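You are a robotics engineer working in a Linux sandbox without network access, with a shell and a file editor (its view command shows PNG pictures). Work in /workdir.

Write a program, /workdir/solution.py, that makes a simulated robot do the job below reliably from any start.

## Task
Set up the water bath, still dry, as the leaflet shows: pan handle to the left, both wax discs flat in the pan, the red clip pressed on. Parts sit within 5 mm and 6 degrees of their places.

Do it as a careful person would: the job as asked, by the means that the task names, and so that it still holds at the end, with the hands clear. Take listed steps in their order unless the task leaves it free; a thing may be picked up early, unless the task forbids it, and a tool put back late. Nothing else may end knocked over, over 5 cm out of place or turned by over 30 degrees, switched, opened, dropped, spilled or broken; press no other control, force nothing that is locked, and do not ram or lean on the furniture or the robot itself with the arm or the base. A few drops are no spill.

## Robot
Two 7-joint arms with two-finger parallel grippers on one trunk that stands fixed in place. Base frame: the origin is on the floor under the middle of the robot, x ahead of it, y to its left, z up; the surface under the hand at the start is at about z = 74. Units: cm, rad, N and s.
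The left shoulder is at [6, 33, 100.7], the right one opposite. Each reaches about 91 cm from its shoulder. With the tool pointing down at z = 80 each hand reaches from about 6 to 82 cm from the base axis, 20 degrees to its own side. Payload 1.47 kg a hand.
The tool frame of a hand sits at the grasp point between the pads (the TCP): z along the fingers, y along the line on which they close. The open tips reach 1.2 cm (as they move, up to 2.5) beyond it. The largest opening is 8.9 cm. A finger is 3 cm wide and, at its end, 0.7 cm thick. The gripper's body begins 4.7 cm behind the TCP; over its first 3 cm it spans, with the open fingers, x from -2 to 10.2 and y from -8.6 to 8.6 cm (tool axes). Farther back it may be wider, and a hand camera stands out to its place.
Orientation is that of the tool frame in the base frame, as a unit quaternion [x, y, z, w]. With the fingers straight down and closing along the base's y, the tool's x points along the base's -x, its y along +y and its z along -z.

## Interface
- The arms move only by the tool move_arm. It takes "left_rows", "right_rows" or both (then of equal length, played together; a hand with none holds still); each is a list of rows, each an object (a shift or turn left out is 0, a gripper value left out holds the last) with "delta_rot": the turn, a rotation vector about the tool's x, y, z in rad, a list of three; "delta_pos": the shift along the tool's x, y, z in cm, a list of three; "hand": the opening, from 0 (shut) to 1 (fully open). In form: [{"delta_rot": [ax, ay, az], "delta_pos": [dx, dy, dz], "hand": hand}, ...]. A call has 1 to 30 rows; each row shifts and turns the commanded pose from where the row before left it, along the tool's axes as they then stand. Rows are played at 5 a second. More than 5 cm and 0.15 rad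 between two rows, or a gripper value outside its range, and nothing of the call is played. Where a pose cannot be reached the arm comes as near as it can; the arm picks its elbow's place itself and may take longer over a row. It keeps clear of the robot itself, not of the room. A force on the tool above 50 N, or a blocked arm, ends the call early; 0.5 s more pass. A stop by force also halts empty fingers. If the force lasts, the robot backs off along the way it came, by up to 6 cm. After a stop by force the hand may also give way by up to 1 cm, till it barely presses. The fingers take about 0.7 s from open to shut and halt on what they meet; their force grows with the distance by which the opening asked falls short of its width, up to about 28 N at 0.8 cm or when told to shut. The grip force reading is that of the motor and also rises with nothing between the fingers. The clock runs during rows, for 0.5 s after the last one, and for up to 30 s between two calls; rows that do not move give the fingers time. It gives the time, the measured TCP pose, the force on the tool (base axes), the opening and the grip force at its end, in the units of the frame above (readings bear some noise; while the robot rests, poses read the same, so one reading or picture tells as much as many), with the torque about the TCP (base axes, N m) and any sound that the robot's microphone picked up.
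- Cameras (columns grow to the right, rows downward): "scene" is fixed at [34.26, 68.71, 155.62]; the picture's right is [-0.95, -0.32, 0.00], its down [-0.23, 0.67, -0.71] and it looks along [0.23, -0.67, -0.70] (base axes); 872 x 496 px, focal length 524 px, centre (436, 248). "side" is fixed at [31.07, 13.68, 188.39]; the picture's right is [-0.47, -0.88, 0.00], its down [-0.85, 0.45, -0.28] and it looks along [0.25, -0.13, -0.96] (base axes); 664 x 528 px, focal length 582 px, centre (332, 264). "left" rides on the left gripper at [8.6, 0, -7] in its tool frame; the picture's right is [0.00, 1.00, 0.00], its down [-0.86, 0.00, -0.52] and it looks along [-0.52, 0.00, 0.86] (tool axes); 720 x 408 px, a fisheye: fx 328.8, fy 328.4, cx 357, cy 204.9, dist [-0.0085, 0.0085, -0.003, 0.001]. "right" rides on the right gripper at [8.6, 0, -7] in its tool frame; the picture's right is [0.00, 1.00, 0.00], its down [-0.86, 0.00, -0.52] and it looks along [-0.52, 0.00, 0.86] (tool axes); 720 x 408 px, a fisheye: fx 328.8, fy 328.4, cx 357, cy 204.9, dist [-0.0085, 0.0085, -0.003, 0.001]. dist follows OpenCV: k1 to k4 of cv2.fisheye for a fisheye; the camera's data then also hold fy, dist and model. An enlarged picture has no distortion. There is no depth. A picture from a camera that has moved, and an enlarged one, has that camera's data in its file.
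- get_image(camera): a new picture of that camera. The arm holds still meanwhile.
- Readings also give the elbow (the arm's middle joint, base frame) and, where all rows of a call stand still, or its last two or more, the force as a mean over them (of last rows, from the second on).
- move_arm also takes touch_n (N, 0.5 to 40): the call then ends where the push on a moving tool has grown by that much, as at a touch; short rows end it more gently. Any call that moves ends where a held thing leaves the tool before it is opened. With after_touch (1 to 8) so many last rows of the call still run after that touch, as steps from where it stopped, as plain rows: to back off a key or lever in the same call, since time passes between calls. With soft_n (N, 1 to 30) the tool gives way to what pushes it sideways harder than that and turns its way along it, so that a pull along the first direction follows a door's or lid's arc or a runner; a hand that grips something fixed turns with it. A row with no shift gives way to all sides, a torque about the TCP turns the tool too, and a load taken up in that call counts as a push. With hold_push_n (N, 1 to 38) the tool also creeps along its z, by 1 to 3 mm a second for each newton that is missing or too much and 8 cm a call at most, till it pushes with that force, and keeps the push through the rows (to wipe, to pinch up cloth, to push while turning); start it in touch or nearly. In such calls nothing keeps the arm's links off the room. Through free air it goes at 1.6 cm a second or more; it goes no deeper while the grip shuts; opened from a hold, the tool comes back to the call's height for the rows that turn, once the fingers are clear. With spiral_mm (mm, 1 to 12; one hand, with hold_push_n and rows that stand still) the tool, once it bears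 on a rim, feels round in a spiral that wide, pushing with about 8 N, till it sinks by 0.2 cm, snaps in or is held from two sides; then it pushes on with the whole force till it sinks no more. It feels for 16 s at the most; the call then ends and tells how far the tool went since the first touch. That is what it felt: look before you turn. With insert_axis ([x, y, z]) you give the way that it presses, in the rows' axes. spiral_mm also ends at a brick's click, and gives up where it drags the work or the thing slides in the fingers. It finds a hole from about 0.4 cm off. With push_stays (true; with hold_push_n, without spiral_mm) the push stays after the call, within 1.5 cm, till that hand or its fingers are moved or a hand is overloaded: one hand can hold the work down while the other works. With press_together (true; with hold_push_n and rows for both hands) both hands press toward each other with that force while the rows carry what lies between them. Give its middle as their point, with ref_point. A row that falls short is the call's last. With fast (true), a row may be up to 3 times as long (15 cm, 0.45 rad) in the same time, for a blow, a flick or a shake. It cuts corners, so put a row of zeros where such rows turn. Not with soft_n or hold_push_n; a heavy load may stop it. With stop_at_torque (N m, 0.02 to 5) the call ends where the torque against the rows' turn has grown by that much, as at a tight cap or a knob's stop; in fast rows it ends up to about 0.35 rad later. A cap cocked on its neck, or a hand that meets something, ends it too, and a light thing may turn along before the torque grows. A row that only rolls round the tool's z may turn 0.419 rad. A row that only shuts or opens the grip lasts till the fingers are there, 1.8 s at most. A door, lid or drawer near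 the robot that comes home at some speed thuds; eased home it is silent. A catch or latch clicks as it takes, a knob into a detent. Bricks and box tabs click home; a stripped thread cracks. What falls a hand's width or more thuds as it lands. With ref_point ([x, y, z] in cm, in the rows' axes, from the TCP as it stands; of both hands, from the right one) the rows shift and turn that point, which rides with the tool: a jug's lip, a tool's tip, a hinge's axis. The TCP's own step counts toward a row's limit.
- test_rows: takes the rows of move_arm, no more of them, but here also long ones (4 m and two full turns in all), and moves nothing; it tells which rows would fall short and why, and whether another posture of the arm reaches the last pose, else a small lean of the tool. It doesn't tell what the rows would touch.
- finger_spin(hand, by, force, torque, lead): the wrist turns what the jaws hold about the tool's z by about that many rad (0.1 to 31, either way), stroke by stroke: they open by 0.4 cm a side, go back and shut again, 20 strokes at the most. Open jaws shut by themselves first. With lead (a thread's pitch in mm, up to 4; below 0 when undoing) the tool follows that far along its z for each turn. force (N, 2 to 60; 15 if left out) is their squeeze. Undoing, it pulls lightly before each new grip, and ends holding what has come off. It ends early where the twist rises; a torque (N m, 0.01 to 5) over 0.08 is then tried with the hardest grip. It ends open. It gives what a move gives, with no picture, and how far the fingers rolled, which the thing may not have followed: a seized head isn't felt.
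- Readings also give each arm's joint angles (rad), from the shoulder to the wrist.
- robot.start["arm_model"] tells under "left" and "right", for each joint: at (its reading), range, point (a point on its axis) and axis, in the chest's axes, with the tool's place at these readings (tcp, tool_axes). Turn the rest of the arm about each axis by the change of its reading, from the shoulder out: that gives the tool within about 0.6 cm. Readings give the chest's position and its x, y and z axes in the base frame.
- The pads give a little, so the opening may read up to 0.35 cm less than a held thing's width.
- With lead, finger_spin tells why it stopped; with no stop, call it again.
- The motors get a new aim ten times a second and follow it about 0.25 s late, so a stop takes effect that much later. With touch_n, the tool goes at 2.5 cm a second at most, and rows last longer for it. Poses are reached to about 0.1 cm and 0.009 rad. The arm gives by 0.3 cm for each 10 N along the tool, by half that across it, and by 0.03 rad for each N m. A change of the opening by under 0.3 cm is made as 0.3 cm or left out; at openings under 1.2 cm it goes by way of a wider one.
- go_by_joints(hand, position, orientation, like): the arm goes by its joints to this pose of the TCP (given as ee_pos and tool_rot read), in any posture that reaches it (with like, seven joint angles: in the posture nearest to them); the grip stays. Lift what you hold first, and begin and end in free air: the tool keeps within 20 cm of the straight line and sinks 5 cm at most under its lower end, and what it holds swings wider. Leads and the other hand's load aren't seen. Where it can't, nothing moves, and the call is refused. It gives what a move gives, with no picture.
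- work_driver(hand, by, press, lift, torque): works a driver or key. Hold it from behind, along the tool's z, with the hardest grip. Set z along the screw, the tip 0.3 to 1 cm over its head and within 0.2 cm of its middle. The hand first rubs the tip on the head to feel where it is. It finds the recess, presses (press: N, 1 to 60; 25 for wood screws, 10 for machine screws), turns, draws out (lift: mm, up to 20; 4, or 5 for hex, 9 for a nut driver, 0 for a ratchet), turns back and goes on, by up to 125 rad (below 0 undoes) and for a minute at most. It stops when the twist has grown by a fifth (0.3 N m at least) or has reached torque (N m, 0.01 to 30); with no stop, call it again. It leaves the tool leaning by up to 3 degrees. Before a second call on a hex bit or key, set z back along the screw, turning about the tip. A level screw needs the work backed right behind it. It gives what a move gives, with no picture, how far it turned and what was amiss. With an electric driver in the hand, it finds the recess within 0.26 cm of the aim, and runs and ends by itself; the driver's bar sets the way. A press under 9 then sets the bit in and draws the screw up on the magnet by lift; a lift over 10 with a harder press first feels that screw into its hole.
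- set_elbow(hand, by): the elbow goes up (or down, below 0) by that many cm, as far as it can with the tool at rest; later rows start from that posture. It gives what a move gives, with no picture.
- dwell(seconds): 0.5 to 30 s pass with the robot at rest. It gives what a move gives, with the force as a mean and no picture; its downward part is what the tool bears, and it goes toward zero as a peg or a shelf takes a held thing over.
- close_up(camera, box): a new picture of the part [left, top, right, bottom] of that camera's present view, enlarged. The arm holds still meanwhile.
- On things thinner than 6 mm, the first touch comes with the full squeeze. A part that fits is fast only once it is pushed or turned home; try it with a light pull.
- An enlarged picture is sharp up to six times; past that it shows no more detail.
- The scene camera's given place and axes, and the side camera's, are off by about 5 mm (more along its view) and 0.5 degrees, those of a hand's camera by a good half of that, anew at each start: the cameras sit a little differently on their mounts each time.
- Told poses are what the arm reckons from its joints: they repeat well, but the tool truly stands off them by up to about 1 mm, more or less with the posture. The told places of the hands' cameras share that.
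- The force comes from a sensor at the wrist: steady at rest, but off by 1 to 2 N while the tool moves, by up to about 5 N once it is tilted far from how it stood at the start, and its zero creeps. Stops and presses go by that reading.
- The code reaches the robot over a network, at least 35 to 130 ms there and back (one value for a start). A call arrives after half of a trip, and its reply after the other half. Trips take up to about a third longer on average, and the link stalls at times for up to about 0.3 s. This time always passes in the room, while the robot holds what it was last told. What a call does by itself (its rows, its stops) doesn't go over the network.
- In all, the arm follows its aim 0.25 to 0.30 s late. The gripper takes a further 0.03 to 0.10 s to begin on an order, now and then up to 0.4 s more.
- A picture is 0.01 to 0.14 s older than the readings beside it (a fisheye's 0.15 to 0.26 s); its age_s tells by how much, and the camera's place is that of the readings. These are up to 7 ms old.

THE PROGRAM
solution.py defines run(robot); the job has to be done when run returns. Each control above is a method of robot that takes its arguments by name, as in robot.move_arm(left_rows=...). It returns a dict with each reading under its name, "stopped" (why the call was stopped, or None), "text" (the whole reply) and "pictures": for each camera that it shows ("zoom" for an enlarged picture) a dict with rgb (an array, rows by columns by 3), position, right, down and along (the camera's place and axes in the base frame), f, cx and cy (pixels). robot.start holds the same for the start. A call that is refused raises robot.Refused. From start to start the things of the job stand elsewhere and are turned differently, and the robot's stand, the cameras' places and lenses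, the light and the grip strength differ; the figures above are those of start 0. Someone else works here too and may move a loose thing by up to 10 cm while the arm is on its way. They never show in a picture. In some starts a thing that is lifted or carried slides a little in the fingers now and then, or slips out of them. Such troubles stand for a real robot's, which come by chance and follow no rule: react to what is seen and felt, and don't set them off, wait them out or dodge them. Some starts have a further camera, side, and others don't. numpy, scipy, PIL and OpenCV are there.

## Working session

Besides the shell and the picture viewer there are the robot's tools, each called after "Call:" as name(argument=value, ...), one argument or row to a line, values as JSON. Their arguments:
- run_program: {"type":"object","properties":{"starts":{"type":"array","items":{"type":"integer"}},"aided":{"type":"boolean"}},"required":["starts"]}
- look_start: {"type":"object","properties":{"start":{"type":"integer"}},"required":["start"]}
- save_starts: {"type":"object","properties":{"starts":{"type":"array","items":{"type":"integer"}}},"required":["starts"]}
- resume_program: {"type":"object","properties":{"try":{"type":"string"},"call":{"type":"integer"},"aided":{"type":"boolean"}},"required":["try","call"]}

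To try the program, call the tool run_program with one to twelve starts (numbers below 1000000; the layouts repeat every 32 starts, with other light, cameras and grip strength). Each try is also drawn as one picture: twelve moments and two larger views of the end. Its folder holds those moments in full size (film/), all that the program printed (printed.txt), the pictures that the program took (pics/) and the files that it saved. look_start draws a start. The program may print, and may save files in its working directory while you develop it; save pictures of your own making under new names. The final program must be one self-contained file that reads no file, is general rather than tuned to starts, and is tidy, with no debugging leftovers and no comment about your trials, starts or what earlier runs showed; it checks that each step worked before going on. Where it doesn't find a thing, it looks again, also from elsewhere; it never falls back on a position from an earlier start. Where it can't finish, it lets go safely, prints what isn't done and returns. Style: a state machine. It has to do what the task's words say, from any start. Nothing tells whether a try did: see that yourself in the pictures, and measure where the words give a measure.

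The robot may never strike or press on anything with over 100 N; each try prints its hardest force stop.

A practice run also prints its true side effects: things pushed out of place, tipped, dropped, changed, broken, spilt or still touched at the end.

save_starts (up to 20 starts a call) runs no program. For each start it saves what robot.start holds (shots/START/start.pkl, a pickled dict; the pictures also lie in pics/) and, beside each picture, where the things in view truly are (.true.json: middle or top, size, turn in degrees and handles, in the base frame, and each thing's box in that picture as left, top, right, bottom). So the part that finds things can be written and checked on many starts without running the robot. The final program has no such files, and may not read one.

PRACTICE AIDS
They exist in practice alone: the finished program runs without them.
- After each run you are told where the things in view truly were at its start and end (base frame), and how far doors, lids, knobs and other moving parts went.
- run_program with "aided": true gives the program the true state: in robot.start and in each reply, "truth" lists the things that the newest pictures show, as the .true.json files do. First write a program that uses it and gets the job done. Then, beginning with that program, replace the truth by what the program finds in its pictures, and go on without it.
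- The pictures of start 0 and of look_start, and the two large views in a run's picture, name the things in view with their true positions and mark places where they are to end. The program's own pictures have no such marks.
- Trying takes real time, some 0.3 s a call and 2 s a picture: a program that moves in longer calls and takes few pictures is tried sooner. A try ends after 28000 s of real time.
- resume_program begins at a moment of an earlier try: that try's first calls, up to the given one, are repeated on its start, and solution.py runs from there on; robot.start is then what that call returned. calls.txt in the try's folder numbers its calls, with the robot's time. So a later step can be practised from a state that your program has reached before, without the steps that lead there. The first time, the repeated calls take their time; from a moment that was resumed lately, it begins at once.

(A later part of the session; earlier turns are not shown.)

```bash
cd /workdir; cat src/30_edges.py src/40_search.py
```

```text
# ---------------------------------------------------------------------------------------------
# Fitting shapes to pictures
# ---------------------------------------------------------------------------------------------

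class View:
    """An undistorted picture, the pose of its camera and what is known to stand in its way."""

    def __init__(self, picture, camera, covers=()):
        self.f, self.centre = picture["f"], np.array([picture["cx"], picture["cy"]]) - 0.5
        self.camera, self.covers = camera, list(covers)
        self.rgb = picture["rgb"]
        self.size = np.array(self.rgb.shape[1::-1])
        self.smooth = cv2.GaussianBlur(self.rgb.astype(np.float32), (0, 0), 0.8)

    @property
    def eye(self):
        return self.camera[:3, 3]

    def project(self, points):
        """Pixels and depths of points of the base frame."""
        local = (points - self.eye) @ self.camera[:3, :3]
        depth = np.maximum(local[..., 2], 1e-3)
        return self.centre + self.f * local[..., :2] / depth[..., None], depth

    def rays(self, pixels):
        flat = (np.asarray(pixels, float) - self.centre) / self.f
        local = np.concatenate([flat, np.ones(flat.shape[:-1] + (1,))], axis=-1)
        return unit(local @ self.camera[:3, :3].T)

    def on_level(self, pixels, z):
        rays = self.rays(pixels)
        return self.eye + rays * ((z - self.eye[2]) / np.minimum(rays[..., 2:], -1e-3))

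    def holds(self, pixels, border=3):
        return np.all((pixels > border) & (pixels < self.size - 1 - border), axis=-1)

    def sees(self, points, others=()):
        """Which points lie in the picture with nothing in front of them."""
        seen = self.holds(self.project(points)[0])
        seen[seen] = in_sight(points[seen], self.eye, self.covers + list(others))
        return seen


def in_sight(points, eye, things):
    """Which points none of the things hides from an eye."""
    seen = np.ones(len(points), bool)
    for shape, T in things:
        back = inverse(T)
        seen[seen] = ~shape.blocks(apply(back, points[seen]), apply(back, eye), 0.05)
    return seen


def sample(image, pixels):
    pixels = pixels.astype(np.float32)
    return cv2.remap(image, pixels[..., 0], pixels[..., 1], cv2.INTER_LINEAR,
                     borderMode=cv2.BORDER_REPLICATE)


def facing_edges(shape, eye):
    """Indices of the edge samples of a shape that show from a point of its own frame."""
    edges = shape.edges
    sight = unit(eye - edges[:, :3])
    front_a = np.sum(sight * edges[:, 6:9], axis=1) > 0
    front_b = np.sum(sight * edges[:, 9:12], axis=1) > 0
    end_on = np.abs(np.sum(sight * edges[:, 3:6], axis=1)) > 0.97
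    index = np.flatnonzero(((front_a != front_b) | (front_a & (edges[:, 12] > 0))) & ~end_on)
    return index[~shape.blocks(edges[index, :3], eye, -0.02)]


def visible_edges(shape, T, view, others=()):
    """Indices of the edge samples of a shape at pose T that show in a view."""
    index = facing_edges(shape, apply(inverse(T), view.eye))
    return index[view.sees(apply(T, shape.edges[index, :3]), others)]


def project_edges(edges, T, view):
    """Points, pixels, the edges' normals in the picture, and depths."""
    points = apply(T, edges[:, :3])
    pixels, depth = view.project(points)
    ahead = view.project(points + 0.01 * edges[:, 3:6] @ T[:3, :3].T)[0]
    along = unit(ahead - pixels)
    return points, pixels, along[:, ::-1] * [-1, 1], depth


def find_steps(view, pixels, normals, reach):
    """Steps of colour along each normal: their offsets in pixels and weights from 0 to 1."""
    offsets = np.arange(-reach - 2, reach + 3)
    along = normals[:, ::-1] * [1, -1]
    line = pixels[:, None] + offsets[None, :, None] * normals[:, None]
    profile = sum(sample(view.smooth, line + k * along[:, None]) for k in (-3, -1.5, 0, 1.5, 3)) / 5
    rise = profile[:, 2:] - profile[:, :-2]
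    slope = np.linalg.norm(rise, axis=2)
    contrast = np.linalg.norm(rise[:, 1:-1] / (profile[:, 2:-2] + 25), axis=2)
    before, here, after = slope[:, :-2], slope[:, 1:-1], slope[:, 2:]
    peak = (here > before) & (here >= after)
    where = offsets[2:-2] + 0.5 * (before - after) / np.minimum(before - 2 * here + after, -1e-6)
    weight = np.where(peak, contrast ** 2 / (contrast ** 2 + 0.09 ** 2), 0)
    return np.where(peak, where, 0), weight


def pixel_rates(view, points, normals, depth, about):
    """How far each edge moves along its normal for a shift and a turn about a point."""
    flat = (view.project(points)[0] - view.centre) / view.f
    local = np.column_stack([normals, -np.sum(normals * flat, axis=1)]) * (view.f / depth)[:, None]
    rate = local @ view.camera[:3, :3].T
    return np.hstack([rate, np.cross(points - about, rate)])


def match(where, weight, shift, sigma):
    """For each sample, the miss to the steps near it and how much to trust that."""
    miss = where - shift[:, None]
    near = weight * np.exp(-0.5 * (miss / sigma[:, None]) ** 2)
    total = near.sum(axis=1)
    return (near * miss).sum(axis=1) / (total + 1e-9), total / (total + 0.15), near.max(axis=1)


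FREE = np.diag([1, 1, 1, 5, 5, 5.0])
LEVEL = np.diag([1, 1, 1, 1e8, 1e8, 5.0])
SLIDING = np.diag([1, 1, 1e6, 1e8, 1e8, 5.0])
SHIFTING = np.diag([1, 1, 1e6, 1e9, 1e9, 1e9])
IN_FINGERS = np.diag([1, 100, 1, 300, 5, 300.0])


@dataclass
class Fit:
    pose: np.ndarray
    score: float = 0.0
    count: int = 0
    scores: list = field(default_factory=list)
    spread: float = np.inf


def fit_shape(shape, start, views, others=(), blur=(0.4, 0.2, 0.1, 0.05, 0.03), hold=None):
    """Move a shape from `start` till its edges lie on those of the views.  `blur` lists the
    shrinking search widths in cm; `hold` is a 6 x 6 stiffness that ties the pose to `start`."""
    T = start
    about = apply(start, shape.centre)
    hold = FREE if hold is None else hold
    normal = hold
    for width in blur:
        batches = []
        for view in views:
            index = visible_edges(shape, T, view, others)
            if len(index) >= 5:
                points, pixels, normals, depth = project_edges(shape.edges[index], T, view)
                sigma = np.maximum(width * view.f / depth, 0.9)
                steps = find_steps(view, pixels, normals, int(min(3 * sigma.max() + 1, 70)))
                batches.append((pixel_rates(view, points, normals, depth, about), sigma, *steps))
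        if not batches:
            return Fit(T)
        moved = T @ inverse(start)
        gone = np.concatenate([apply(moved, about) - about, rotvec(moved[:3, :3])])
        step = np.zeros(6)
        for _ in range(7):
            normal, right = hold.astype(float), -hold @ (gone + step)
            for rates, sigma, where, weight in batches:
                miss, trust, _ = match(where, weight, rates @ step, sigma)
                weighted = rates.T * (0.25 * trust / sigma ** 2)
                normal, right = normal + weighted @ rates, right + weighted @ miss
            step = step + 1.4 * np.linalg.solve(normal, right)
        T = nudged(T, step, about)
    fit = rate_shape(shape, T, views, others)
    fit.spread = np.sqrt(np.linalg.eigvalsh(np.linalg.inv(normal)[:3, :3])[-1])
    return fit


def rate_shape(shape, T, views, others=(), width=0.04):
    """The share of a shape's visible edges that the views bear out."""
    fit, total = Fit(T), 0.0
    for view in views:
        index = visible_edges(shape, T, view, others)
        if len(index) < 5:
            fit.scores.append(np.nan)
            continue
        _, pixels, normals, depth = project_edges(shape.edges[index], T, view)
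        sigma = np.maximum(width * view.f / depth, 1.0)
        steps = find_steps(view, pixels, normals, int(min(3 * sigma.max() + 1, 70)))
        support = match(*steps, np.zeros(len(index)), sigma)[2]
        fit.scores.append(support.mean())
        fit.count += len(index)
        total += support.sum()
    fit.score = total / max(fit.count, 1)
    return fit


# ---------------------------------------------------------------------------------------------
# Searching for things
# ---------------------------------------------------------------------------------------------

LEAST_WORTH, SURE_WORTH = 0.46, 0.56
DIRECTIONS = 6
TEAL, RED, MAROON, GREY, NOT_GREY = DIRECTIONS + np.arange(5)


def ramp(value, zero, one):
    return np.clip((value - zero) / (one - zero), 0, 1)


def colour_shares(image):
    """How much each pixel is of each colour."""
    r, g, b = np.moveaxis(image + 2, -1, 0)
    grey = ramp(np.minimum(np.minimum(r, g), b) / np.maximum(np.maximum(r, g), b), 0.6, 0.78)
    return [ramp(np.minimum(g, b) / r, 1.2, 1.55), ramp(g / r, 0.62, 0.52),
            ramp(g / r, 0.82, 0.72) * ramp(b / g, 0.7, 0.8), grey, 1 - grey]


def edge_shares(image):
    """How strong an edge each pixel has, for each direction."""
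    dx, dy = (cv2.Sobel(image, cv2.CV_32F, *order) / (4 * (image + 25)) for order in ((1, 0), (0, 1)))
    plain, skew = np.sum(dx * dx - dy * dy, axis=2), np.sum(2 * dx * dy, axis=2)
    power, normal = np.hypot(plain, skew), np.arctan2(skew, plain) / 2
    strength = power / (power + 0.2 ** 2)
    off = [np.abs(wrap(normal - k * np.pi / DIRECTIONS, np.pi)) for k in range(DIRECTIONS)]
    return [cv2.dilate(strength * ramp(angle, 32 * DEG, 17 * DEG), np.ones((3, 3))) for angle in off]


class Evidence:
    """Edges and colours that several views agree on, as maps of level slices through a box."""

    CELL, SLICE = 0.25, 0.4

    def __init__(self, views, low, high):
        self.low, self.size = np.array(low), (np.subtract(high, low)[:2] / self.CELL).astype(int)
        self.sheets = [self._sheet(view, np.array(high)) for view in views]
        self.slices = {}

    def _scale(self, eye, z):
        return (eye[2] - self.low[2]) / max(eye[2] - z, 0.4 * (eye[2] - self.low[2]))

    def _sheet(self, view, high):
        """A view's maps on the floor of the box; higher slices are these, scaled about the eye."""
        foot, corners = view.eye[:2], np.array([self.low[:2], high[:2]])
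        corners = np.vstack([corners, foot + (corners - foot) * self._scale(view.eye, high[2])])
        first = np.maximum(corners.min(axis=0), foot - 60)
        size = ((np.minimum(corners.max(axis=0), foot + 60) - first).clip(1) + 1).astype(int)

        def floor(per_cm):
            x, y = np.meshgrid(*[first[k] + (np.arange(size[k] * per_cm) + 0.5) / per_cm for k in (0, 1)])
            return np.stack([x, y, np.full_like(x, self.low[2])], axis=-1)

        image = sample(view.smooth, view.project(floor(8))[0])
        seen = view.sees(floor(1).reshape(-1, 3)).reshape(size[::-1]).astype(np.float32)
        maps = edge_shares(image) + colour_shares(image) + [np.ones(image.shape[:2])]
        cells = tuple((size / self.CELL).astype(int))
        seen = cv2.resize(cv2.erode(seen, np.ones((2, 2))), cells)
        return view.eye, first, [seen * cv2.resize(m.astype(np.float32), cells, interpolation=cv2.INTER_AREA)
                                 for m in maps]

    def slice(self, index):
        if index not in self.slices:
            total = 0
            for eye, first, maps in self.sheets:
                scale = self._scale(eye, self.low[2] + index * self.SLICE)
                origin = (eye[:2] + (self.low[:2] - eye[:2]) * scale - first) / self.CELL - 0.5
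                warp = np.column_stack([scale * np.eye(2), origin])
                total = total + np.array([cv2.warpAffine(
                    m, warp, tuple(self.size), flags=cv2.INTER_LINEAR | cv2.WARP_INVERSE_MAP) for m in maps])
            self.slices[index] = total[:-1] / (total[-1] + 0.15)
        return self.slices[index]

    def _cells(self, points):
        return np.rint(points / [self.CELL, self.CELL, self.SLICE]).astype(int)

    def sweep(self, template, z):
        """A template's score at each cell of the level z."""
        points, channels, weights = template
        score, (w, h) = np.zeros(self.size[::-1], np.float32), self.size
        cells = self._cells(points + (z - self.low[2]) * EZ)
        cells[:, :2] = np.clip(cells[:, :2], -self.size, self.size)
        for (x, y, level), channel, weight in zip(cells, channels, weights):
            part = score[max(-y, 0):h - max(y, 0), max(-x, 0):w - max(x, 0)]
            part += float(weight) * self.slice(level)[channel, max(y, 0):h + min(y, 0), max(x, 0):w + min(x, 0)]
        return score

    def score(self, template, place):
        points, channels, weights = template
        return sum(weight * self.slice(level)[channel, y, x]
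                   for (x, y, level), channel, weight in zip(self._cells(points + place - self.low), channels, weights)
                   if 0 <= x < self.size[0] and 0 <= y < self.size[1])

    def place(self, row, column, z):
        return np.array([self.low[0] + column * self.CELL, self.low[1] + row * self.CELL, z])


@dataclass(eq=False)
class Looks:
    """How to search for a thing.  Its `core` is swept in each of the `stances`; where that is
    only its round part, the `spins` about its axis are tried at the best places.  `paint` lists
    (colour, points that lie behind it)."""
    shape: Shape
    stances: list
    paint: list
    core: Shape = None
    spins: tuple = (0.0,)
    spun_paint: tuple = ()
    odd_stances: tuple = ()

    def template(self, R, whole):
        """Points about the thing's origin as it shows from above, with their maps and weights."""
        shape = self.shape if whole or self.core is None else self.core
        edges = shape.edges[facing_edges(shape, shape.centre + 500 * R[2])]
        edges = edges[np.unique(np.linspace(0, len(edges) - 1, 200 if whole else 64).astype(int))]
        along = edges[:, 3:6] @ R.T
        channels = np.rint(np.arctan2(along[:, 0], -along[:, 1]) * DIRECTIONS / np.pi) % DIRECTIONS
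        points, weights = [edges[:, :3]], np.full(len(edges), 0.65 / len(edges))
        paint = list(self.paint) + list(self.spun_paint) * whole
        for colour, spots in paint:
            points.append(spots)
            channels = np.append(channels, [colour] * len(spots))
            weights = np.append(weights, [0.35 / len(paint) / len(spots)] * len(spots))
        return np.vstack(points) @ R.T, channels.astype(int), weights

    def painted(self, T, views, others):
        """The share of the thing's colour that the views bear out."""
        share = 1.0
        for colour, spots in self.paint + list(self.spun_paint):
            spots = apply(T, spots)
            seen = np.vstack([sample(view.smooth, view.project(spots)[0][None])[0, view.sees(spots, others)]
                              for view in views])
            if len(seen) and colour != NOT_GREY:
                share = min(share, colour_shares(seen)[colour - DIRECTIONS].mean())
        return share


def candidates(looks, evidence, grounds, stances, count):
    """Rough poses, best first, of a thing whose lowest point lies at one of the `grounds`."""
    best = np.zeros(evidence.size[::-1], np.float32)
    which, tried = np.zeros(best.shape, int), []
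    core = looks.core or looks.shape
    for R in stances:
        template = looks.template(R, False)
        for ground in grounds:
            z = ground - (core.outline @ R[2]).min()
            score = evidence.sweep(template, z)
            which[score > best] = len(tried)
            np.maximum(best, score, out=best)
            tried.append((R, z))
    for _ in range(count):
        row, column = np.unravel_index(best.argmax(), best.shape)
        R, z = tried[which[row, column]]
        place = evidence.place(row, column, z)
        spun = [R @ turn(spin * EZ) for spin in looks.spins]
        if len(spun) > 1:
            R = max(spun, key=lambda S: evidence.score(looks.template(S, True), place))
        yield pose(place, R)
        cv2.circle(best, (int(column), int(row)), int(0.5 * core.radius / evidence.CELL), 0, -1)


def overlaps(shape, T, others):
    """Whether a shape at pose T would share its room with another thing."""
    return any(separation(T, place)[0] < 0.8 for other, place in others if other is shape) \
        or clearance(shape, T, others, 0) < -0.6


def search(looks, views, areas, others, hold=None, hints=()):
    """The best fit of a thing in some views, or None.  `areas` pairs evidence with the heights
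    at which the thing may lie there, and `hints` are poses to try first."""
    def rounds():
        yield hints, [(shape, T) for shape, T in others if shape is looks.shape]
        for stances, (evidence, grounds) in itertools.product((looks.stances, looks.odd_stances), areas):
            if stances:
                yield candidates(looks, evidence, grounds, stances, 4), others

    best, best_worth = None, LEAST_WORTH
    for starts, solid in rounds():
        for T in starts:
            fit = fit_shape(looks.shape, T, views, others, (0.35, 0.25, 0.15, 0.1), hold)
            worth = fit.score * np.sqrt(looks.painted(fit.pose, views, others))
            if worth > best_worth and fit.count > 30 and not overlaps(looks.shape, fit.pose, solid):
                best, best_worth = fit, worth
        if best_worth > SURE_WORTH:
            break
    return best


def yaws(count, period=2 * np.pi):
    return np.arange(count) * period / count


def leaning(degrees, count):
    """Stances of a round thing whose axis leans by so many degrees, in `count` directions."""
    return [turn(yaw * EZ) @ turn(d * DEG * EY) for d in degrees for yaw in yaws(count if d % 180 else 1)]


def spots_along(a, b, count):
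    return np.linspace(a, b, count)


def spots_round(radius, z):
    return radius * ring_points(8) + z * EZ


def round_part(shape, solids):
    return Shape(shape.solids[:solids], shape.spacing)


CLIP_FALLS = [turn(a * DEG * axis) for a, axis in ((90, EX), (-90, EX), (180, EX), (90, EY), (-28, EY))]

WARMER_LOOKS = Looks(WARMER, [np.eye(3)], [(GREY, spots_round(4, 5.6))], round_part(WARMER, 1),
                     yaws(30, np.pi / 2) - 0.75 * np.pi)
LEAFLET_LOOKS = Looks(LEAFLET, [turn(yaw * DEG * EZ) for yaw in range(-120, -59, 2)],
                      [(GREY, spots_along((-20, 0.7, 1), (20, 0.7, 1), 9)),
                       (NOT_GREY, spots_along((-20, -1, 0), (20, -1, 0), 9))]
                      + [(NOT_GREY, spots_along((x, 0, 0), (x, 3.5, 5), 3)) for x in both(22)],
                      leaflet_shape(21, 7))
POT_LOOKS = Looks(POT, leaning((0, 7), 8), [(GREY, spots_round(4.5, 5.5))], round_part(POT, 3),
                  yaws(30, np.pi), odd_stances=leaning((16, 28), 12))
TRIVET_LOOKS = Looks(TRIVET, leaning((0, 12), 8), [(GREY, spots_round(3.2, 1.2))], round_part(TRIVET, 1),
                     yaws(30, 2 * np.pi / 3), odd_stances=leaning((25, 40, 55), 12))
COLLAR_LOOKS = Looks(COLLAR, leaning((0, 7), 8), [(GREY, spots_round(5.3, 1))], round_part(COLLAR, 2),
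                     yaws(36, np.pi), odd_stances=leaning((15, 25, 35), 12))
PAN_LOOKS = Looks(PAN, leaning((0, 10), 8), [(GREY, spots_round(2.5, 7.5))], round_part(PAN, 3), yaws(72),
                  [(MAROON, spots_along((-13.5, 0, 7.9), (-6.5, 0, 7.9), 8))],
                  leaning((22, 34, 46, 58, 72, 88), 24))
DISC_LOOKS = Looks(DISC, leaning((0, 27), 8), [(TEAL, spots_round(1.9, 0.9))],
                   odd_stances=leaning((55, 88), 16))
CLIP_LOOKS = Looks(CLIP, [turn(yaw * EZ) for yaw in yaws(24)],
                   [(RED, np.array([(0.9, -0.8, 1.6), (0.9, 0.8, 1.6), (0.9, 0, 0.6), (1.3, 0, 1.8),
                                    (0, -0.4, 1.7), (0, 0.4, 1.7), (-1.4, 0, 1.7)]))],
                   odd_stances=[turn(yaw * EZ) @ R for R in CLIP_FALLS for yaw in yaws(24)])
THERMOMETER_LOOKS = Looks(THERMOMETER, leaning((90,), 90),
                          [(GREY, spots_along((0, 0, -6.8), (0, 0, -0.5), 8)), (GREY, spots_round(1, 0.6))]
                          + [(NOT_GREY, spots_along((0, y, -7), (0, y, -2), 5)) for y in both(0.8)],
                          odd_stances=leaning((180,), 1) + leaning((66, 77), 72))
```

```bash
cd /workdir; cat src/50_arm.py src/60_parts.py
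```

```text
# ---------------------------------------------------------------------------------------------
# Arms
# ---------------------------------------------------------------------------------------------

class Trouble(Exception):
    """A step did not go as planned."""


def tool_down(yaw, lean=0.0):
    """Fingers down and the camera on the side `yaw`, then leant so that they point that way."""
    return turn(yaw * EZ) @ turn(-lean * EY) @ np.diag([1.0, -1, -1])


def camera_over(eye, R):
    """The tool pose with the axes R whose camera is at a point."""
    return pose(eye - R @ CAMERA_MOUNT[:3, 3], R)


class Chain:
    """An arm's joints, to tell beforehand what it can reach.  All works on stacks of poses."""

    SPARE, LEAST_ELBOW_BEND, MOST_FOREARM_ROLL, LEAST_WRIST_BEND = 0.22, 0.78, 2.0, 0.25

    def __init__(self, model, chest, tool):
        self.rest, self.tool = np.array(model["at"]), tool
        self.points = apply(chest, model["point"])
        self.axes = unit(model["axis"]) @ chest[:3, :3].T
        self.low, self.high = np.transpose(np.add(model["range"], [self.SPARE, -self.SPARE]))
        self.low[3:6] = self.LEAST_ELBOW_BEND, -self.MOST_FOREARM_ROLL, self.LEAST_WRIST_BEND
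        self.high[4] = self.MOST_FOREARM_ROLL

    def forward(self, joints):
        """Tool poses, and the joints' axes and points."""
        R, p = np.tile(np.eye(3), (len(joints), 1, 1)), np.zeros((len(joints), 3))
        axes, points = [], []
        for axis, point, angle in zip(self.axes, self.points, (joints - self.rest).T):
            axes.append(R @ axis)
            points.append(R @ point + p)
            R = R @ turn(np.outer(angle, axis))
            p = points[-1] - R @ point
        moved = np.tile(np.eye(4), (len(joints), 1, 1))
        moved[:, :3, :3], moved[:, :3, 3] = R, p
        return moved @ self.tool, np.stack(axes, axis=1), np.stack(points, axis=1)

    def solve(self, targets, seed=None, slack=0.2):
        """Joint angles for tool poses, and which of the poses are in easy reach."""
        targets = np.asarray(targets)
        joints = self._guess(targets) if seed is None else np.array(seed, float)
        for _ in range(18):
            tools, axes, points = self.forward(joints)
            twist = rotvec(targets[:, :3, :3] @ tools[:, :3, :3].transpose(0, 2, 1))
            miss = np.hstack([targets[:, :3, 3] - tools[:, :3, 3], 25 * twist])
            rates = np.concatenate([np.cross(axes, tools[:, None, :3, 3] - points), 25 * axes], 2)
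            ease = -joints * [0, 0, 0.3, 0, 0.05, 0, 0]
            rest = miss - np.einsum("nj,njk->nk", ease, rates)
            pull = np.linalg.solve(rates.transpose(0, 2, 1) @ rates + np.eye(6), rest[..., None])
            step = ease + (rates @ pull)[..., 0]
            joints += step / np.maximum(1, np.abs(step).max(axis=1, keepdims=True) / 0.5)
            joints[:, :6] = np.clip(joints[:, :6], self.low[:6], self.high[:6])
        if seed is None:
            joints[:, 6] = wrap(joints[:, 6])
        return joints, (np.linalg.norm(miss, axis=1) < slack) & (np.abs(joints[:, 6]) < self.high[6] + slack / 10)

    def _guess(self, targets):
        wrist = targets[:, :3, 3] - 25 * targets[:, :3, 2] - self.points[0]
        joints = np.tile([0, 0.2, 0, 1.8, 0, 1.2, 0], (len(targets), 1)).astype(float)
        joints[:, 0] = np.arctan2(wrist[:, 1], wrist[:, 0]) * self.axes[0, 2]
        tools, axes, _ = self.forward(joints)
        twist = rotvec(targets[:, :3, :3] @ tools[:, :3, :3].transpose(0, 2, 1))
        joints[:, 6] = np.sum(twist * axes[:, 6], axis=1)
        return joints

    def strain(self, joints):
        """A cost for postures near the limits of reach, or with the upper arm leaning back."""
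        excess = [0.05 - joints[:, 1], 1.15 - joints[:, 3], np.abs(joints[:, 4]) - 0.9,
                  0.6 - joints[:, 5], np.abs(joints[:, 6]) - 2.3]
        return np.array([2, 3, 0.5, 2, 2]) @ np.maximum(excess, 0)


class Arm:
    """One arm with its readings and its camera."""

    def __init__(self, robot, side):
        self.robot, self.side, self.reading = robot, side, robot.start
        chest = pose(robot.start["chest position"], np.transpose(robot.start["chest axes"]))
        self.chain = Chain(robot.start["arm_model"][side], chest, self.tool)
        self.outward = np.sign(self.chain.points[0, 1])
        self.aim = self.seen_tool = self.tool
        self.lens = robot.start["pictures"][side]
        self.camera_error, self.calibrated = np.eye(4), False
        self.heard = ""
        self.parking = pose((56, 50 * self.outward, 111), tool_down(0))

    def read(self, name):
        return np.array(self.reading[f"{self.side}_{name}"], float)

    @property
    def tool(self):
        return pose(self.read("ee_pos"), Rotation.from_quat(self.read("tool_rot")).as_matrix())

    @property
    def gap(self):
        return float(self.read("finger_gap"))

    @property
    def joints(self):
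        return self.read("joint angles")

    @property
    def push(self):
        """The force with which the tool bears down."""
        return self.read("contact_force")[2]

    def rows_to(self, targets, step, turn_step):
        """Rows that lead the commanded pose through the targets, with the pose after each."""
        rows, poses, last = [], [], self.aim
        for target in targets:
            distance, angle = separation(last, target)
            count, first = int(max(distance / step, angle / turn_step)) + 1, last
            for k in range(1, count + 1):
                poses.append(blend(first, target, k / count))
                change, last = inverse(last) @ poses[-1], poses[-1]
                rows.append({"delta_pos": change[:3, 3].tolist(),
                             "delta_rot": rotvec(change[:3, :3]).tolist()})
        return rows, poses

    def play(self, rows, **options):
        self.reading = self.robot.move_arm(**{self.side + "_rows": rows}, **options)
        self.heard += str(self.reading.get("heard") or "")
        return self.reading["stopped"]

    def move(self, targets, step=3.5, turn_step=0.13, gap=None, **options):
        """Go through the target poses; the fingers narrow to `gap` first, or widen to it last.
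        Returns why the arm stopped early, or None."""
        rows, poses = self.rows_to(targets, step, turn_step)
        if gap is not None:
            rows[0 if gap < self.gap else -1]["hand"] = float(np.clip(gap / FULL_GAP, 0, 1))
        for first in range(0, len(rows), 30):
            stopped = self.play(rows[first:first + 30], **options)
            self.aim = self.tool if stopped else poses[first:first + 30][-1]
            if stopped:
                return stopped
        return None

    def set_gap(self, gap):
        self.play([{"hand": float(np.clip(gap / FULL_GAP, 0, 1))}])

    def squeeze(self, width):
        """Shut the fingers firmly on a thing of some width.  Returns whether anything holds them apart."""
        asked = max(width - 1.0, 0.0)
        self.set_gap(asked)
        return self.gap - asked > min(0.3, width / 2)

    def rest(self, seconds=0.5):
        """Stand still, and go on from where the tool has truly come to."""
        self.reading = self.robot.dwell(seconds=seconds)
        self.aim = self.tool

    @property
    def swivel(self):
        """How far the elbow has wandered from standing upright."""
        return abs(self.joints[2])

    def raise_elbow(self):
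        self.reading = self.robot.set_elbow(hand=self.side, by=15)
        self.aim = self.tool

    def go_by_joints(self, target):
        joints = self.chain.solve([target])[0][0]
        self.reading = self.robot.go_by_joints(
            hand=self.side, position=target[:3, 3].tolist(),
            orientation=Rotation.from_matrix(target[:3, :3]).as_quat().tolist(),
            like=joints.tolist())
        self.aim = target

    def look(self, points=None):
        """A close-up of some points of the base frame, or of the middle of the camera's view."""
        self.rest()
        size = np.array(self.lens["rgb"].shape[1::-1])
        middle, half = size / 2, size[1] / 2
        if points is not None:
            local = apply(inverse(self.tool @ CAMERA_MOUNT), points)
            spread = self.lens["f"] * angle_between(local, EZ)[:, None] * unit(local[:, :2])
            pixels = np.clip(spread + [self.lens["cx"], self.lens["cy"]], 0, size)
            half = np.clip(np.ptp(pixels, axis=0).max() / 2 + 10, 40, half)
            middle = np.clip((pixels.min(axis=0) + pixels.max(axis=0)) / 2, half, size - half)
        corners = np.concatenate([middle - half, middle + half])
        picture = self.robot.close_up(camera=self.side, box=[int(c) for c in corners])["pictures"]["zoom"]
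        axes = np.transpose([picture[name] for name in ("right", "down", "along")])
        told = pose(picture["position"], Rotation.from_matrix(axes).as_matrix())
        self.seen_tool = told @ inverse(CAMERA_MOUNT)
        return View(picture, told @ self.camera_error, [(fingers_shape(self.gap), self.seen_tool)])

    def calibrate(self):
        """Find how the camera truly sits on its mount from where it sees the fingers."""
        errors = []
        for gap in (6.5, 3.0):
            self.set_gap(gap)
            view = self.look(apply(self.tool, box_corners(both(1.6), both(gap / 2 + 1.6), (-2.5, finger_reach(gap)))))
            fingers, tool = view.covers.pop()
            fit = fit_shape(fingers, tool, [view], blur=(0.3, 0.2, 0.1, 0.05, 0.03, 0.02, 0.015),
                            hold=np.diag([10, 10, 10, 4e4, 4e4, 4e4]))
            if fit.score > 0.5:
                errors.append(inverse(view.camera) @ tool @ inverse(fit.pose) @ view.camera)
        self.calibrated = len(errors) == 2 and separation(*errors)[0] < 0.12
        if errors:
            self.camera_error = self.camera_error @ blend(errors[0], errors[-1], 0.5)



# ---------------------------------------------------------------------------------------------
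# The parts, their grasps and their places
# ---------------------------------------------------------------------------------------------

@dataclass(eq=False)
class Grasp:
    """The TCP's pose in a part's frame, the width between the pads, how poor a hold it is, and
    whether it serves to seat the part or only to move it about."""
    tool: np.ndarray
    width: float
    cost: float = 0.0
    seats: bool = True


def pinches(point, across, down, width, bite, leans, spins=(0,), cost=0.0, slide=1.0, seats=True):
    """Grasps that close along `across` on a point, with the pads' lowest corner `bite` past it.
    They lean about the closing line, slide towards that corner, and spin about the part's z."""
    grasps = []
    for spin, lean, y in itertools.product(spins, leans, (across, -across)):
        z = turn(lean * DEG * across) @ down
        x = np.cross(y, z)
        dip = x @ down
        aside = np.clip(3 * dip, -slide, slide)
        depth = (bite - (PAD_CORNER - abs(aside)) * abs(dip)) / (z @ down)
        tool = pose(point - aside * x + (depth - finger_reach(width)) * z, np.column_stack([x, y, z]))
        grasps.append(Grasp(pose(R=turn(spin * EZ)) @ tool, width, cost + abs(lean) / 50, seats))
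    return grasps


def either_way(*leans):
    return [0] + [sign * lean for lean in leans for sign in both(1)]


POT_GRASPS = pinches((6.94, 0, 4.8), EX, -EZ, 0.44, 1.5, either_way(15, 30), yaws(24), slide=0)
TRIVET_GRASPS = (pinches((0.6, 0, 1.0), EY, -EZ, 7.58, 0.75, either_way(8, 16, 30), yaws(3), slide=0)
                 + pinches((2.92, 0, 1.0), EX, -EZ, 1.73, 0.75, either_way(10), cost=0.5, slide=0,
                           spins=[(gap + off) * DEG for gap in (60, 180, 300) for off in either_way(10, 20)])
                 + pinches((5.6, 0, 1.0), EY, -EZ, 0.54, 0.75, either_way(15, 30, 45), yaws(3), 1.5, slide=0))
COLLAR_GRASPS = pinches((5.85, 0, 0.9), EX, -EZ, 3.49, 0.65, either_way(8, 16), yaws(24), slide=0)
PAN_GRASPS = (pinches((4.17, 0, 7.2), EX, -EZ, 0.65, 1.4, either_way(15, 30), yaws(24), slide=0)
              + pinches((-7.8, 0, 7.8), EY, -EZ, 1.74, 1.3, either_way(15, 30, 45), cost=1.5, slide=0))
DISC_GRASPS = (pinches((0, 0, 1.1), EX, -EZ, 5.18, 0.7, either_way(4, 8), yaws(8, np.pi), slide=0)
               + pinches((0, 0, 1.1), EX, -EZ, 5.18, 0.8, either_way(16, 30, 45)[1:], yaws(8, np.pi), seats=False))
CLIP_GRASPS = (pinches((SLOT_X, 0, 1.5), EY, -EZ, 2.36, 0.9, either_way(10, 20, 30, 45, 60))
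               + pinches((0, 0, 1.6), EX, -EZ, 3.28, 0.9, either_way(10, 20, 30, 45, 60), cost=1.5))
THERMOMETER_GRASPS = (pinches((0, 0, 0.61), EY, -EX, 3.78, 1.3, (0, -15, -25, -35, -45, -55), yaws(24), slide=0.6)
                      + pinches((0, 0, -2.6), EY, -EX, 0.28, 1.1, either_way(20), yaws(24), 1.5, 0, seats=False))
for dial_grasp in THERMOMETER_GRASPS:
    dial_grasp.cost += 3 * (dial_grasp.seats and dial_grasp.tool[2, 0] > 0)
CLIP_TOUCHES = pinches((SLOT_X, 0, CLIP_TOP), EY, -EZ, 0, -0.5, either_way(10, 20))
DISC_TOUCHES = pinches((0, 0, 1.6), EY, -EZ, 0, -0.5, either_way(5), yaws(12, np.pi), slide=0)

ANY_SPIN = yaws(24)
CLOSE_BLUR = (0.4, 0.25, 0.15, 0.08, 0.05, 0.03)


@dataclass(eq=False)
class Part:
    """A thing of the job.  Its seat lies at `offset` from its `base`, and `spins` are the turns
    about its axis that leave it as it is.  A part that `follows` is fitted to its base.

    On its way down it is clear of the rest `hover` above its seat, has `play` to the sides, which
    the camera may misjudge by `doubt`, and can no longer miss from `guided` above its seat.  It is
    let go at one of the heights `falls`."""
    name: str
    looks: Looks
    grasps: list = ()
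    spins: tuple = (0.0,)
    base: "Part" = None
    offset: tuple = (0, 0, 0)
    follows: bool = False
    hover: float = 0.0
    play: tuple = (0.15, 0.15)
    doubt: tuple = (0.15, 0.15)
    guided: float = 0.45
    falls: tuple = (0.0,)
    pose: np.ndarray = None
    placed: bool = False
    picks: int = 0
    adjustments: int = 0

    @property
    def shape(self):
        return self.looks.shape

    def outline(self, scale):
        return apply(self.pose, self.shape.centre + scale * (self.shape.outline - self.shape.centre))

    def alike(self, T):
        return [T @ pose(R=turn(spin * EZ)) for spin in self.spins]

    def nearest_alike(self, T, other):
        return min(self.alike(T), key=lambda same: separation(same, other)[1])

    def errors(self, place):
        """By what distance and angle the part misses a place."""
        distance, angle = separation(self.pose, self.nearest_alike(place, self.pose))
        if self.spins is ANY_SPIN:
            angle = angle_between(self.pose[:3, 2], place[:3, 2])
        return distance, angle

    def rests_on(self, other):
        return self.placed and self.base is not None and (self.base is other or self.base.rests_on(other))

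    def fit(self, starts, views, others, hold=None):
        """The best fit to some views, searching narrowly and widely from each of some poses.
        The first is the likeliest, and a spin that does not show stays as it is there."""
        def worth(fit):
            distance, angle = separation(fit.pose, starts[0])
            return fit.score * fit.count ** 0.25 * (1 - 0.03 * distance - 0.3 * angle)

        fits = [fit_shape(self.shape, start, views, others, CLOSE_BLUR[widest:], hold)
                for start in starts for widest in (3, 2, 0)]
        if self.spins is ANY_SPIN:
            R = starts[0][:3, :3]
            for fit in fits:
                fit.pose = pose(fit.pose[:3, 3], turn_onto(R[:, 2], fit.pose[:3, 2]) @ R)
        return max(fits, key=worth)

    def settled(self, fit, views, others):
        """A fit, set level if the views bear that out as well."""
        if tilt(fit.pose) < 12 * DEG:
            level = self.fit([levelled(fit.pose, self.shape.centre)], views, others, LEVEL)
            if level.score > fit.score - 0.04 or self.base is None:
                return level
        return fit


class Scene:
    """What is known to stand where.  The parts are in the leaflet's order."""

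    def __init__(self):
        self.warmer = Part("warmer", WARMER_LOOKS, placed=True)
        self.pot = Part("pot", POT_LOOKS, POT_GRASPS, yaws(2), self.warmer, (0, 0, PLATE_TOP), hover=2.0)
        self.trivet = Part("trivet", TRIVET_LOOKS, TRIVET_GRASPS, yaws(3), self.pot, (0, 0, 0.47),
                           hover=7.3, falls=(0, 0.3, 0.6, 1.2))
        self.collar = Part("collar", COLLAR_LOOKS, COLLAR_GRASPS, yaws(2), self.pot, (0, 0, 5.33), hover=2.5)
        self.pan = Part("pan", PAN_LOOKS, PAN_GRASPS, (0,), self.collar, (0, 0, -3.3), hover=6.2,
                        play=(0.25, 0.25), doubt=(0.25, 0.25))
        self.discs = [Part(f"{name} wax disc", DISC_LOOKS, DISC_GRASPS, ANY_SPIN, self.pan, (0, 0, z),
                           hover=3.0, falls=np.array([7.7, 8.2]) - z)
                      for name, z in (("lower", 0.35), ("upper", 1.95))]
        self.clip = Part("clip", CLIP_LOOKS, CLIP_GRASPS, (0,), self.pan, (TAB_X - SLOT_X, 0, 8.65),
                         follows=True, hover=3.2, play=(0.025, 0.15), doubt=(0.1, 0.15), guided=1.1)
        self.thermometer = Part("thermometer", THERMOMETER_LOOKS, THERMOMETER_GRASPS, ANY_SPIN, self.clip,
                                (EYE_X, 0, CLIP_TOP + 1.0), follows=True, hover=8.0, play=(0.12, 0.12),
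                                doubt=(0.22, 0.22), guided=4.0)
        self.parts = [self.pot, self.trivet, self.collar, self.pan, *self.discs, self.clip, self.thermometer]
        self.covers = {self.pot: self.collar, self.trivet: self.collar, self.discs[0]: self.discs[1],
                       self.clip: self.thermometer}
        self.leaflet = None

    @property
    def board_level(self):
        return 0.0 if self.warmer.pose is None else self.warmer.pose[2, 3]

    @property
    def table_level(self):
        return self.board_level - BOARD_THICKNESS

    def ground(self):
        return [(shape, self.warmer.pose) for shape in (BOARD, TABLE) if self.warmer.pose is not None]

    def fixtures(self):
        if self.warmer.pose is None:
            return []
        return [(shape, self.warmer.pose) for shape in (BLOCK, PEG)] + [self.leaflet] * bool(self.leaflet)

    def things(self, without=None):
        """All that stands on the ground, as (shape, pose) pairs."""
        return self.fixtures() + [(part.shape, part.pose) for part in [self.warmer] + self.parts
                                  if part is not without and part.pose is not None]

    def before(self, part):
        return self.parts[:self.parts.index(part)]

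    def after(self, part):
        return self.parts[self.parts.index(part) + 1:]

    def things_at_turn(self, part):
        """What will stand around when all parts before this one are in their places."""
        return (self.fixtures()
                + [(p.shape, p.pose if p.placed else self.seat(p)) for p in [self.warmer] + self.before(part)]
                + [(p.shape, p.pose) for p in self.after(part) if p.pose is not None])

    def in_turn(self, part):
        return all(earlier.placed for earlier in self.before(part))

    def in_sight(self):
        """The parts of the bath that no other covers."""
        return [part for part in self.parts if part.placed and not (part in self.covers and self.covers[part].placed)]

    def seat(self, part):
        """Where a part belongs.  Unless it follows its base, it is centred between that and the warmer."""
        base = part.base.pose if part.base.placed else self.seat(part.base)
        if not part.follows:
            aside = (self.warmer.pose[:3, 3] - base[:3, 3]) * [0.5, 0.5, 0]
            base = pose(base[:3, 3] + aside, self.warmer.pose[:3, :3])
        return base @ pose(part.offset)

    def seated(self, part):
        """Whether a part lies in its seat, if perhaps a little shifted or turned."""
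        seat = self.seat(part)
        distance, angle = part.errors(seat)
        return (abs(part.pose[2, 3] - seat[2, 3]) < 0.4 and tilt(part.pose) < (9 if part.follows else 4) * DEG
                and distance < (0.5 if part.follows else 1.8) and angle < 25 * DEG)

    def within(self, part, most_distance, most_angle):
        distance, angle = part.errors(self.seat(part))
        return distance < most_distance and angle < most_angle
```

```bash
cd /workdir; cat src/70_planner.py
```

```text
# ---------------------------------------------------------------------------------------------
# Planning
# ---------------------------------------------------------------------------------------------

LEAST_ROOM, TRAVEL_ROOM, STANDOFF_ROOM = 0.15, 1.5, 2.0
TRAVEL_HEIGHT, LIFT = 4.0, 4.5


@dataclass
class Hold:
    """A hand on a part that lies at `place`.  Opened to `gap`, the hand comes and goes along
    the shift `standoff`."""
    arm: Arm
    grasp: Grasp
    place: np.ndarray
    gap: float
    standoff: np.ndarray
    cost: float

    @property
    def tool(self):
        return self.place @ self.grasp.tool


def reach_costs(arm, tools, rise):
    """The strain of taking each tool pose and of rising from it; infinite out of reach."""
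    costs = np.full(len(tools), np.inf)
    slant = angle_between(tools[:, :3, 2], -EZ)
    index = np.flatnonzero(slant < 80 * DEG)
    if len(index):
        low, low_reached = arm.chain.solve(tools[index])
        high, high_reached = arm.chain.solve(tools[index] + pose(rise * EZ) - np.eye(4), low)
        strain = np.maximum(arm.chain.strain(low), arm.chain.strain(high)) + 0.8 * slant[index] ** 3
        costs[index] = np.where(low_reached & high_reached, strain, np.inf)
    return costs


class Site:
    """The ways for an arm to hold a part at one of some poses, of which lower ones are better.
    With a `hover`, the part is put there from that high above; with none, it is taken away."""

    def __init__(self, arm, shape, grasps, places, things, ground, hover=None):
        self.arm, self.shape, self.grasps, self.places = arm, shape, grasps, np.array(places)
        self.things, self.ground, self.hover = things, ground, hover
        self.openings = (0.7,) if hover else (1.6, 0.8)
        self._costs, self._holds = {}, {}

    def bar(self, indices):
        self._costs.update((index, np.array([np.inf])) for index in indices)

    def least_costs(self, indices):
        """Lower bounds for the costs of some grasps."""
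        fresh = [index for index in indices if index not in self._costs]
        if fresh:
            tools = self.places @ np.array([self.grasps[index].tool for index in fresh])[:, None]
            costs = reach_costs(self.arm, tools.reshape(-1, 4, 4), self.hover or LIFT)
            heights = self.places[:, 2, 3] - self.places[:, 2, 3].min()
            self._costs.update(zip(fresh, costs.reshape(len(fresh), -1) + heights))
        return np.array([self._costs[index].min() for index in indices])

    def hold(self, index):
        """The best hold with one of the grasps, or None."""
        if index not in self._holds:
            self.least_costs([index])
            best, costs = None, self._costs[index]
            for k in np.argsort(costs):
                if costs[k] >= (best.cost - 0.3 if best else np.inf):
                    break
                hold = self._try(self.grasps[index], self.places[k], costs[k])
                if hold and (best is None or hold.cost < best.cost):
                    best = hold
            self._holds[index], self._costs[index] = best, np.array([best.cost if best else np.inf])
        return self._holds[index]

    def _try(self, grasp, place, cost):
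        tool, shut = place @ grasp.tool, hand_shape(grasp.width)
        if clearance(shut, tool, self.ground, 1) < 0.1 or any(
                clearance(shut, shifted(tool, up * EZ), self.things, 1) < LEAST_ROOM
                for up in np.arange(0, self.hover or 1, 1.5)):
            return None
        ways = [-tool[:3, 2], unit(EZ - tool[2, 1] * tool[:3, 1])]
        best = None
        for extra, way in itertools.product(self.openings, ways[:1 + (angle_between(*ways) > 5 * DEG)]):
            gap = min(grasp.width + extra, FULL_GAP)
            room, length = self._way_out(hand_shape(gap), tool, way, place)
            total = cost + 3 * max(0.4 * self.openings[0] - room, 0)
            if room >= LEAST_ROOM and (best is None or total < best.cost) \
                    and self.arm.chain.solve([shifted(tool, length * way)])[1][0]:
                best = Hold(self.arm, grasp, place, gap, length * way, total)
            if best and room >= 0.4 * extra:
                break
        return best

    def _way_out(self, hand, tool, way, place):
        """The least room of the open hand along a way, and how far it must go to be clear."""
        things, least = self.things + [(self.shape, place)], np.inf
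        for length in (0, 1, 2, 3, 4.5, 6, 7.5, 9, 10.5, 12, 14, 16, 18):
            room = clearance(hand, shifted(tool, length * way), things, STANDOFF_ROOM)
            least, clear = min(least, room), room >= STANDOFF_ROOM
            if length and not self.hover and least >= LEAST_ROOM:
                carried = clearance(self.shape, shifted(place, length * way), self.things, TRAVEL_ROOM)
                if carried < -0.15:
                    break
                clear = clear and carried >= TRAVEL_ROOM and length * way[2] > TRAVEL_HEIGHT + 0.2
            if clear or least < LEAST_ROOM:
                return least, length
        return 0.0, 0.0


def best_move(sources, targets, limit=np.inf):
    """The cheapest pair of holds, with one arm and one grasp, from some sites to others."""
    options = []
    for source, target in zip(sources, targets):
        indices = np.arange(len(source.grasps))
        bounds = source.least_costs(indices) + [grasp.cost for grasp in source.grasps]
        indices = indices[np.isfinite(bounds)]
        options += [(bound, index, source, target)
                    for index, bound in zip(indices, bounds[indices] + target.least_costs(indices))]
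    best = None
    for bound, index, source, target in sorted(options, key=lambda option: option[0]):
        if bound >= limit:
            break
        pick = source.hold(index)
        put = pick and target.hold(index)
        if put and pick.grasp.cost + pick.cost + put.cost < limit:
            best = Move(pick, put)
            limit = best.cost - 0.2
    return best


@dataclass
class Move:
    pick: Hold
    put: Hold

    @property
    def cost(self):
        return self.pick.grasp.cost + self.pick.cost + self.put.cost


class Planner:
    """Chooses how a part gets to its seat: at once, or by way of a free spot on the board."""

    def __init__(self, scene, arms, part, grasps=None):
        self.scene, self.arms, self.part, self.grasps = scene, arms, part, grasps or part.grasps
        self.now, self.then = scene.things(part), scene.things_at_turn(part)
        self.seats = self.seat_sites(part.alike(scene.seat(part)))

    def seat_sites(self, seats):
        sites = self.sites([shifted(T, fall * EZ) for T in seats for fall in self.part.falls],
                           self.then, self.part.hover)
        for site in sites:
            site.bar([index for index, grasp in enumerate(self.grasps) if not grasp.seats])
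        return sites

    def sites(self, places, things, hover=None):
        return [Site(arm, self.part.shape, self.grasps, places, things, self.scene.ground(), hover)
                for arm in self.arms]

    def direct(self, limit=np.inf):
        """The move to the seat, once it is the part's turn."""
        return best_move(self.sites([self.part.pose], self.then), self.seats, limit)

    def hold_in_place(self):
        """A hold on the part that leaves it where it is, or None."""
        sites = self.sites([self.part.pose], self.now, 1.0)
        move = best_move(sites, sites)
        return move and move.pick

    def free_spots(self, stance):
        """Groups of poses on the board in which the part would lie clear of all else, best first."""
        shape, warmer = self.part.shape, self.scene.warmer.pose
        spots = []
        for x, y in itertools.product(range(-32, 33, 4), range(-13, 12, 4)):
            places, rooms = [], []
            for yaw in yaws(8):
                R = turn(yaw * EZ) @ stance
                T = pose((x, y, 0) - R @ shape.centre * [1, 1, 0] - (shape.outline @ R[2]).min() * EZ, R)
                if np.all(BOARD.solids[0].distance(apply(T, shape.outline) * [1, 1, 0] - EZ) < 0):
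                    places.append(warmer @ T)
                    rooms.append(clearance(shape, places[-1], self.now + self.then, 7))
            places = [T for T, room in zip(places, rooms) if room > 1.5]
            if places:
                way = separation(places[0], self.part.pose)[0]
                spots.append((0.05 * way + 0.06 * abs(x) - np.sum(rooms) / 8, places))
        return [places for _, places in sorted(spots, key=lambda spot: spot[0])]

    def by_spot(self, limit):
        """A move to a spot from which the seat can be reached, for less than `limit` in all."""
        sources, best = self.sites([self.part.pose], self.now), None
        for tried, places in enumerate(self.free_spots(self.part.looks.stances[0])[:12]):
            for place in places:
                first = best_move(sources, self.sites([place], self.now, LIFT), limit)
                second = first and best_move(self.sites([place], self.then), self.seats, limit - first.cost)
                if second:
                    best, limit = first, first.cost + second.cost
            if best and tried >= 1:
                break
        return best


def route(arm, target, bodies, scene, things):
    """Tool poses that lead to a target.  The straight way is raised, and drawn towards the
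    shoulder, as far as reach and the things in the way ask.  `bodies` are the (shape, pose)
    pairs that ride with the tool."""
    first, last = arm.chain.solve([arm.aim, target])[0]
    first[6] = arm.joints[6] + wrap(first[6] - arm.joints[6])
    count = int(max(separation(arm.aim, target)[0] / 3, np.abs(last - first).max() / 0.13)) + 2
    line = arm.chain.forward(np.linspace(first, last, count))[0]
    line[:, :3, 3] = np.linspace(arm.aim[:3, 3], target[:3, 3], count)
    line[0], line[-1] = arm.aim, target
    inward = unit((arm.chain.points[0] - line[count // 2, :3, 3]) * [1, 1, 0])
    grid = np.tile(line[:, None, None], (1, 16, 5, 1, 1))
    grid[..., :3, 3] += 1.5 * np.arange(16)[:, None, None] * EZ + 2.5 * np.arange(5)[:, None] * inward
    seeds = np.repeat(np.linspace(first, last, count), 16 * 5, axis=0)
    reached = arm.chain.solve(grid.reshape(-1, 4, 4), seeds)[1].reshape(grid.shape[:3])
    start, goal = (0, 0, 0), (count - 1, 0, 0)
    reached[goal] = True

    @lru_cache(maxsize=None)
    def room(node):
        return min(clearance(shape, grid[node] @ T, things, TRAVEL_ROOM) for shape, T in bodies)

    def roomy(node):
        lowest = min(apply(grid[node] @ T, shape.outline)[:, 2].min() for shape, T in bodies)
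        return lowest > scene.board_level + TRAVEL_HEIGHT and room(node) >= TRAVEL_ROOM

    def length(a, b):
        return np.linalg.norm(np.subtract(a, b) * [3, 1.5, 3.5])

    queue, paths = [(0.0, 0.0, [start])], {}
    while queue:
        _, cost, path = heapq.heappop(queue)
        node = path[-1]
        sideways = len(path) > 1 and node[::2] != path[-2][::2]
        if node in paths or (sideways and not roomy(node)) \
                or room(node) < min(LEAST_ROOM, room(start) - 0.1, room(goal) - 0.1):
            continue
        if node == goal:
            return [grid[step] for step in path[1:]]
        paths[node] = path
        steps = itertools.product((0, 1), (-1, 0, 1), (-1, 0, 1)) if roomy(node) else ((0, -1, 0), (0, 1, 0))
        for step in steps:
            ahead = tuple(int(k) for k in np.add(node, step))
            if min(ahead) >= 0 and np.all(np.less(ahead, reached.shape)) and reached[ahead] and ahead not in paths:
                further = cost + length(node, ahead)
                heapq.heappush(queue, (further + 1.2 * length(ahead, goal), further, path + [ahead]))
    raise Trouble(f"the {arm.side} hand finds no free way")


def vantages(arm, shape, T, things, ground):
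    """Two tool poses from which the hand's camera sees much of a thing, from different sides."""
    centre, tools, costs = apply(T, shape.centre), [], []
    for further, yaw, lean in itertools.product((0, 6), yaws(12), (0, 18, 36, 54)):
        R = tool_down(yaw, lean * DEG)
        eye = centre - (15 + 1.3 * shape.radius + further) * R @ CAMERA_MOUNT[:3, 2]
        tools.append(camera_over(eye, R))
        costs.append(0.05 * further)
    tools = np.array(tools)
    costs += reach_costs(arm, tools, 1.5)
    eyes, joints = (tools @ CAMERA_MOUNT)[:, :3, 3], arm.chain.solve(tools)[0]
    for k in np.flatnonzero(np.isfinite(costs)):
        if clearance(hand_shape(FULL_GAP), tools[k], things + ground + [(shape, T)], 3) < 3:
            costs[k] = np.inf
        else:
            edges = apply(T, shape.edges[facing_edges(shape, apply(inverse(T), eyes[k])), :3])
            costs[k] += 5 * np.mean(~in_sight(edges, eyes[k], things + [(fingers_shape(FULL_GAP), tools[k])]))
    apart = angle_between(eyes[:, None] - centre, eyes[None] - centre)
    pairs = ((costs + 0.15 * np.linalg.norm(joints - arm.joints, axis=1))[:, None] + costs[None]
             + 0.15 * np.linalg.norm(joints[:, None] - joints[None], axis=2)
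             + 4 * np.maximum(35 * DEG - apart, 0))
    if not np.isfinite(pairs.min()):
        raise Trouble(f"the {arm.side} hand finds no place to look from")
    return tools[list(np.unravel_index(pairs.argmin(), pairs.shape))]
```

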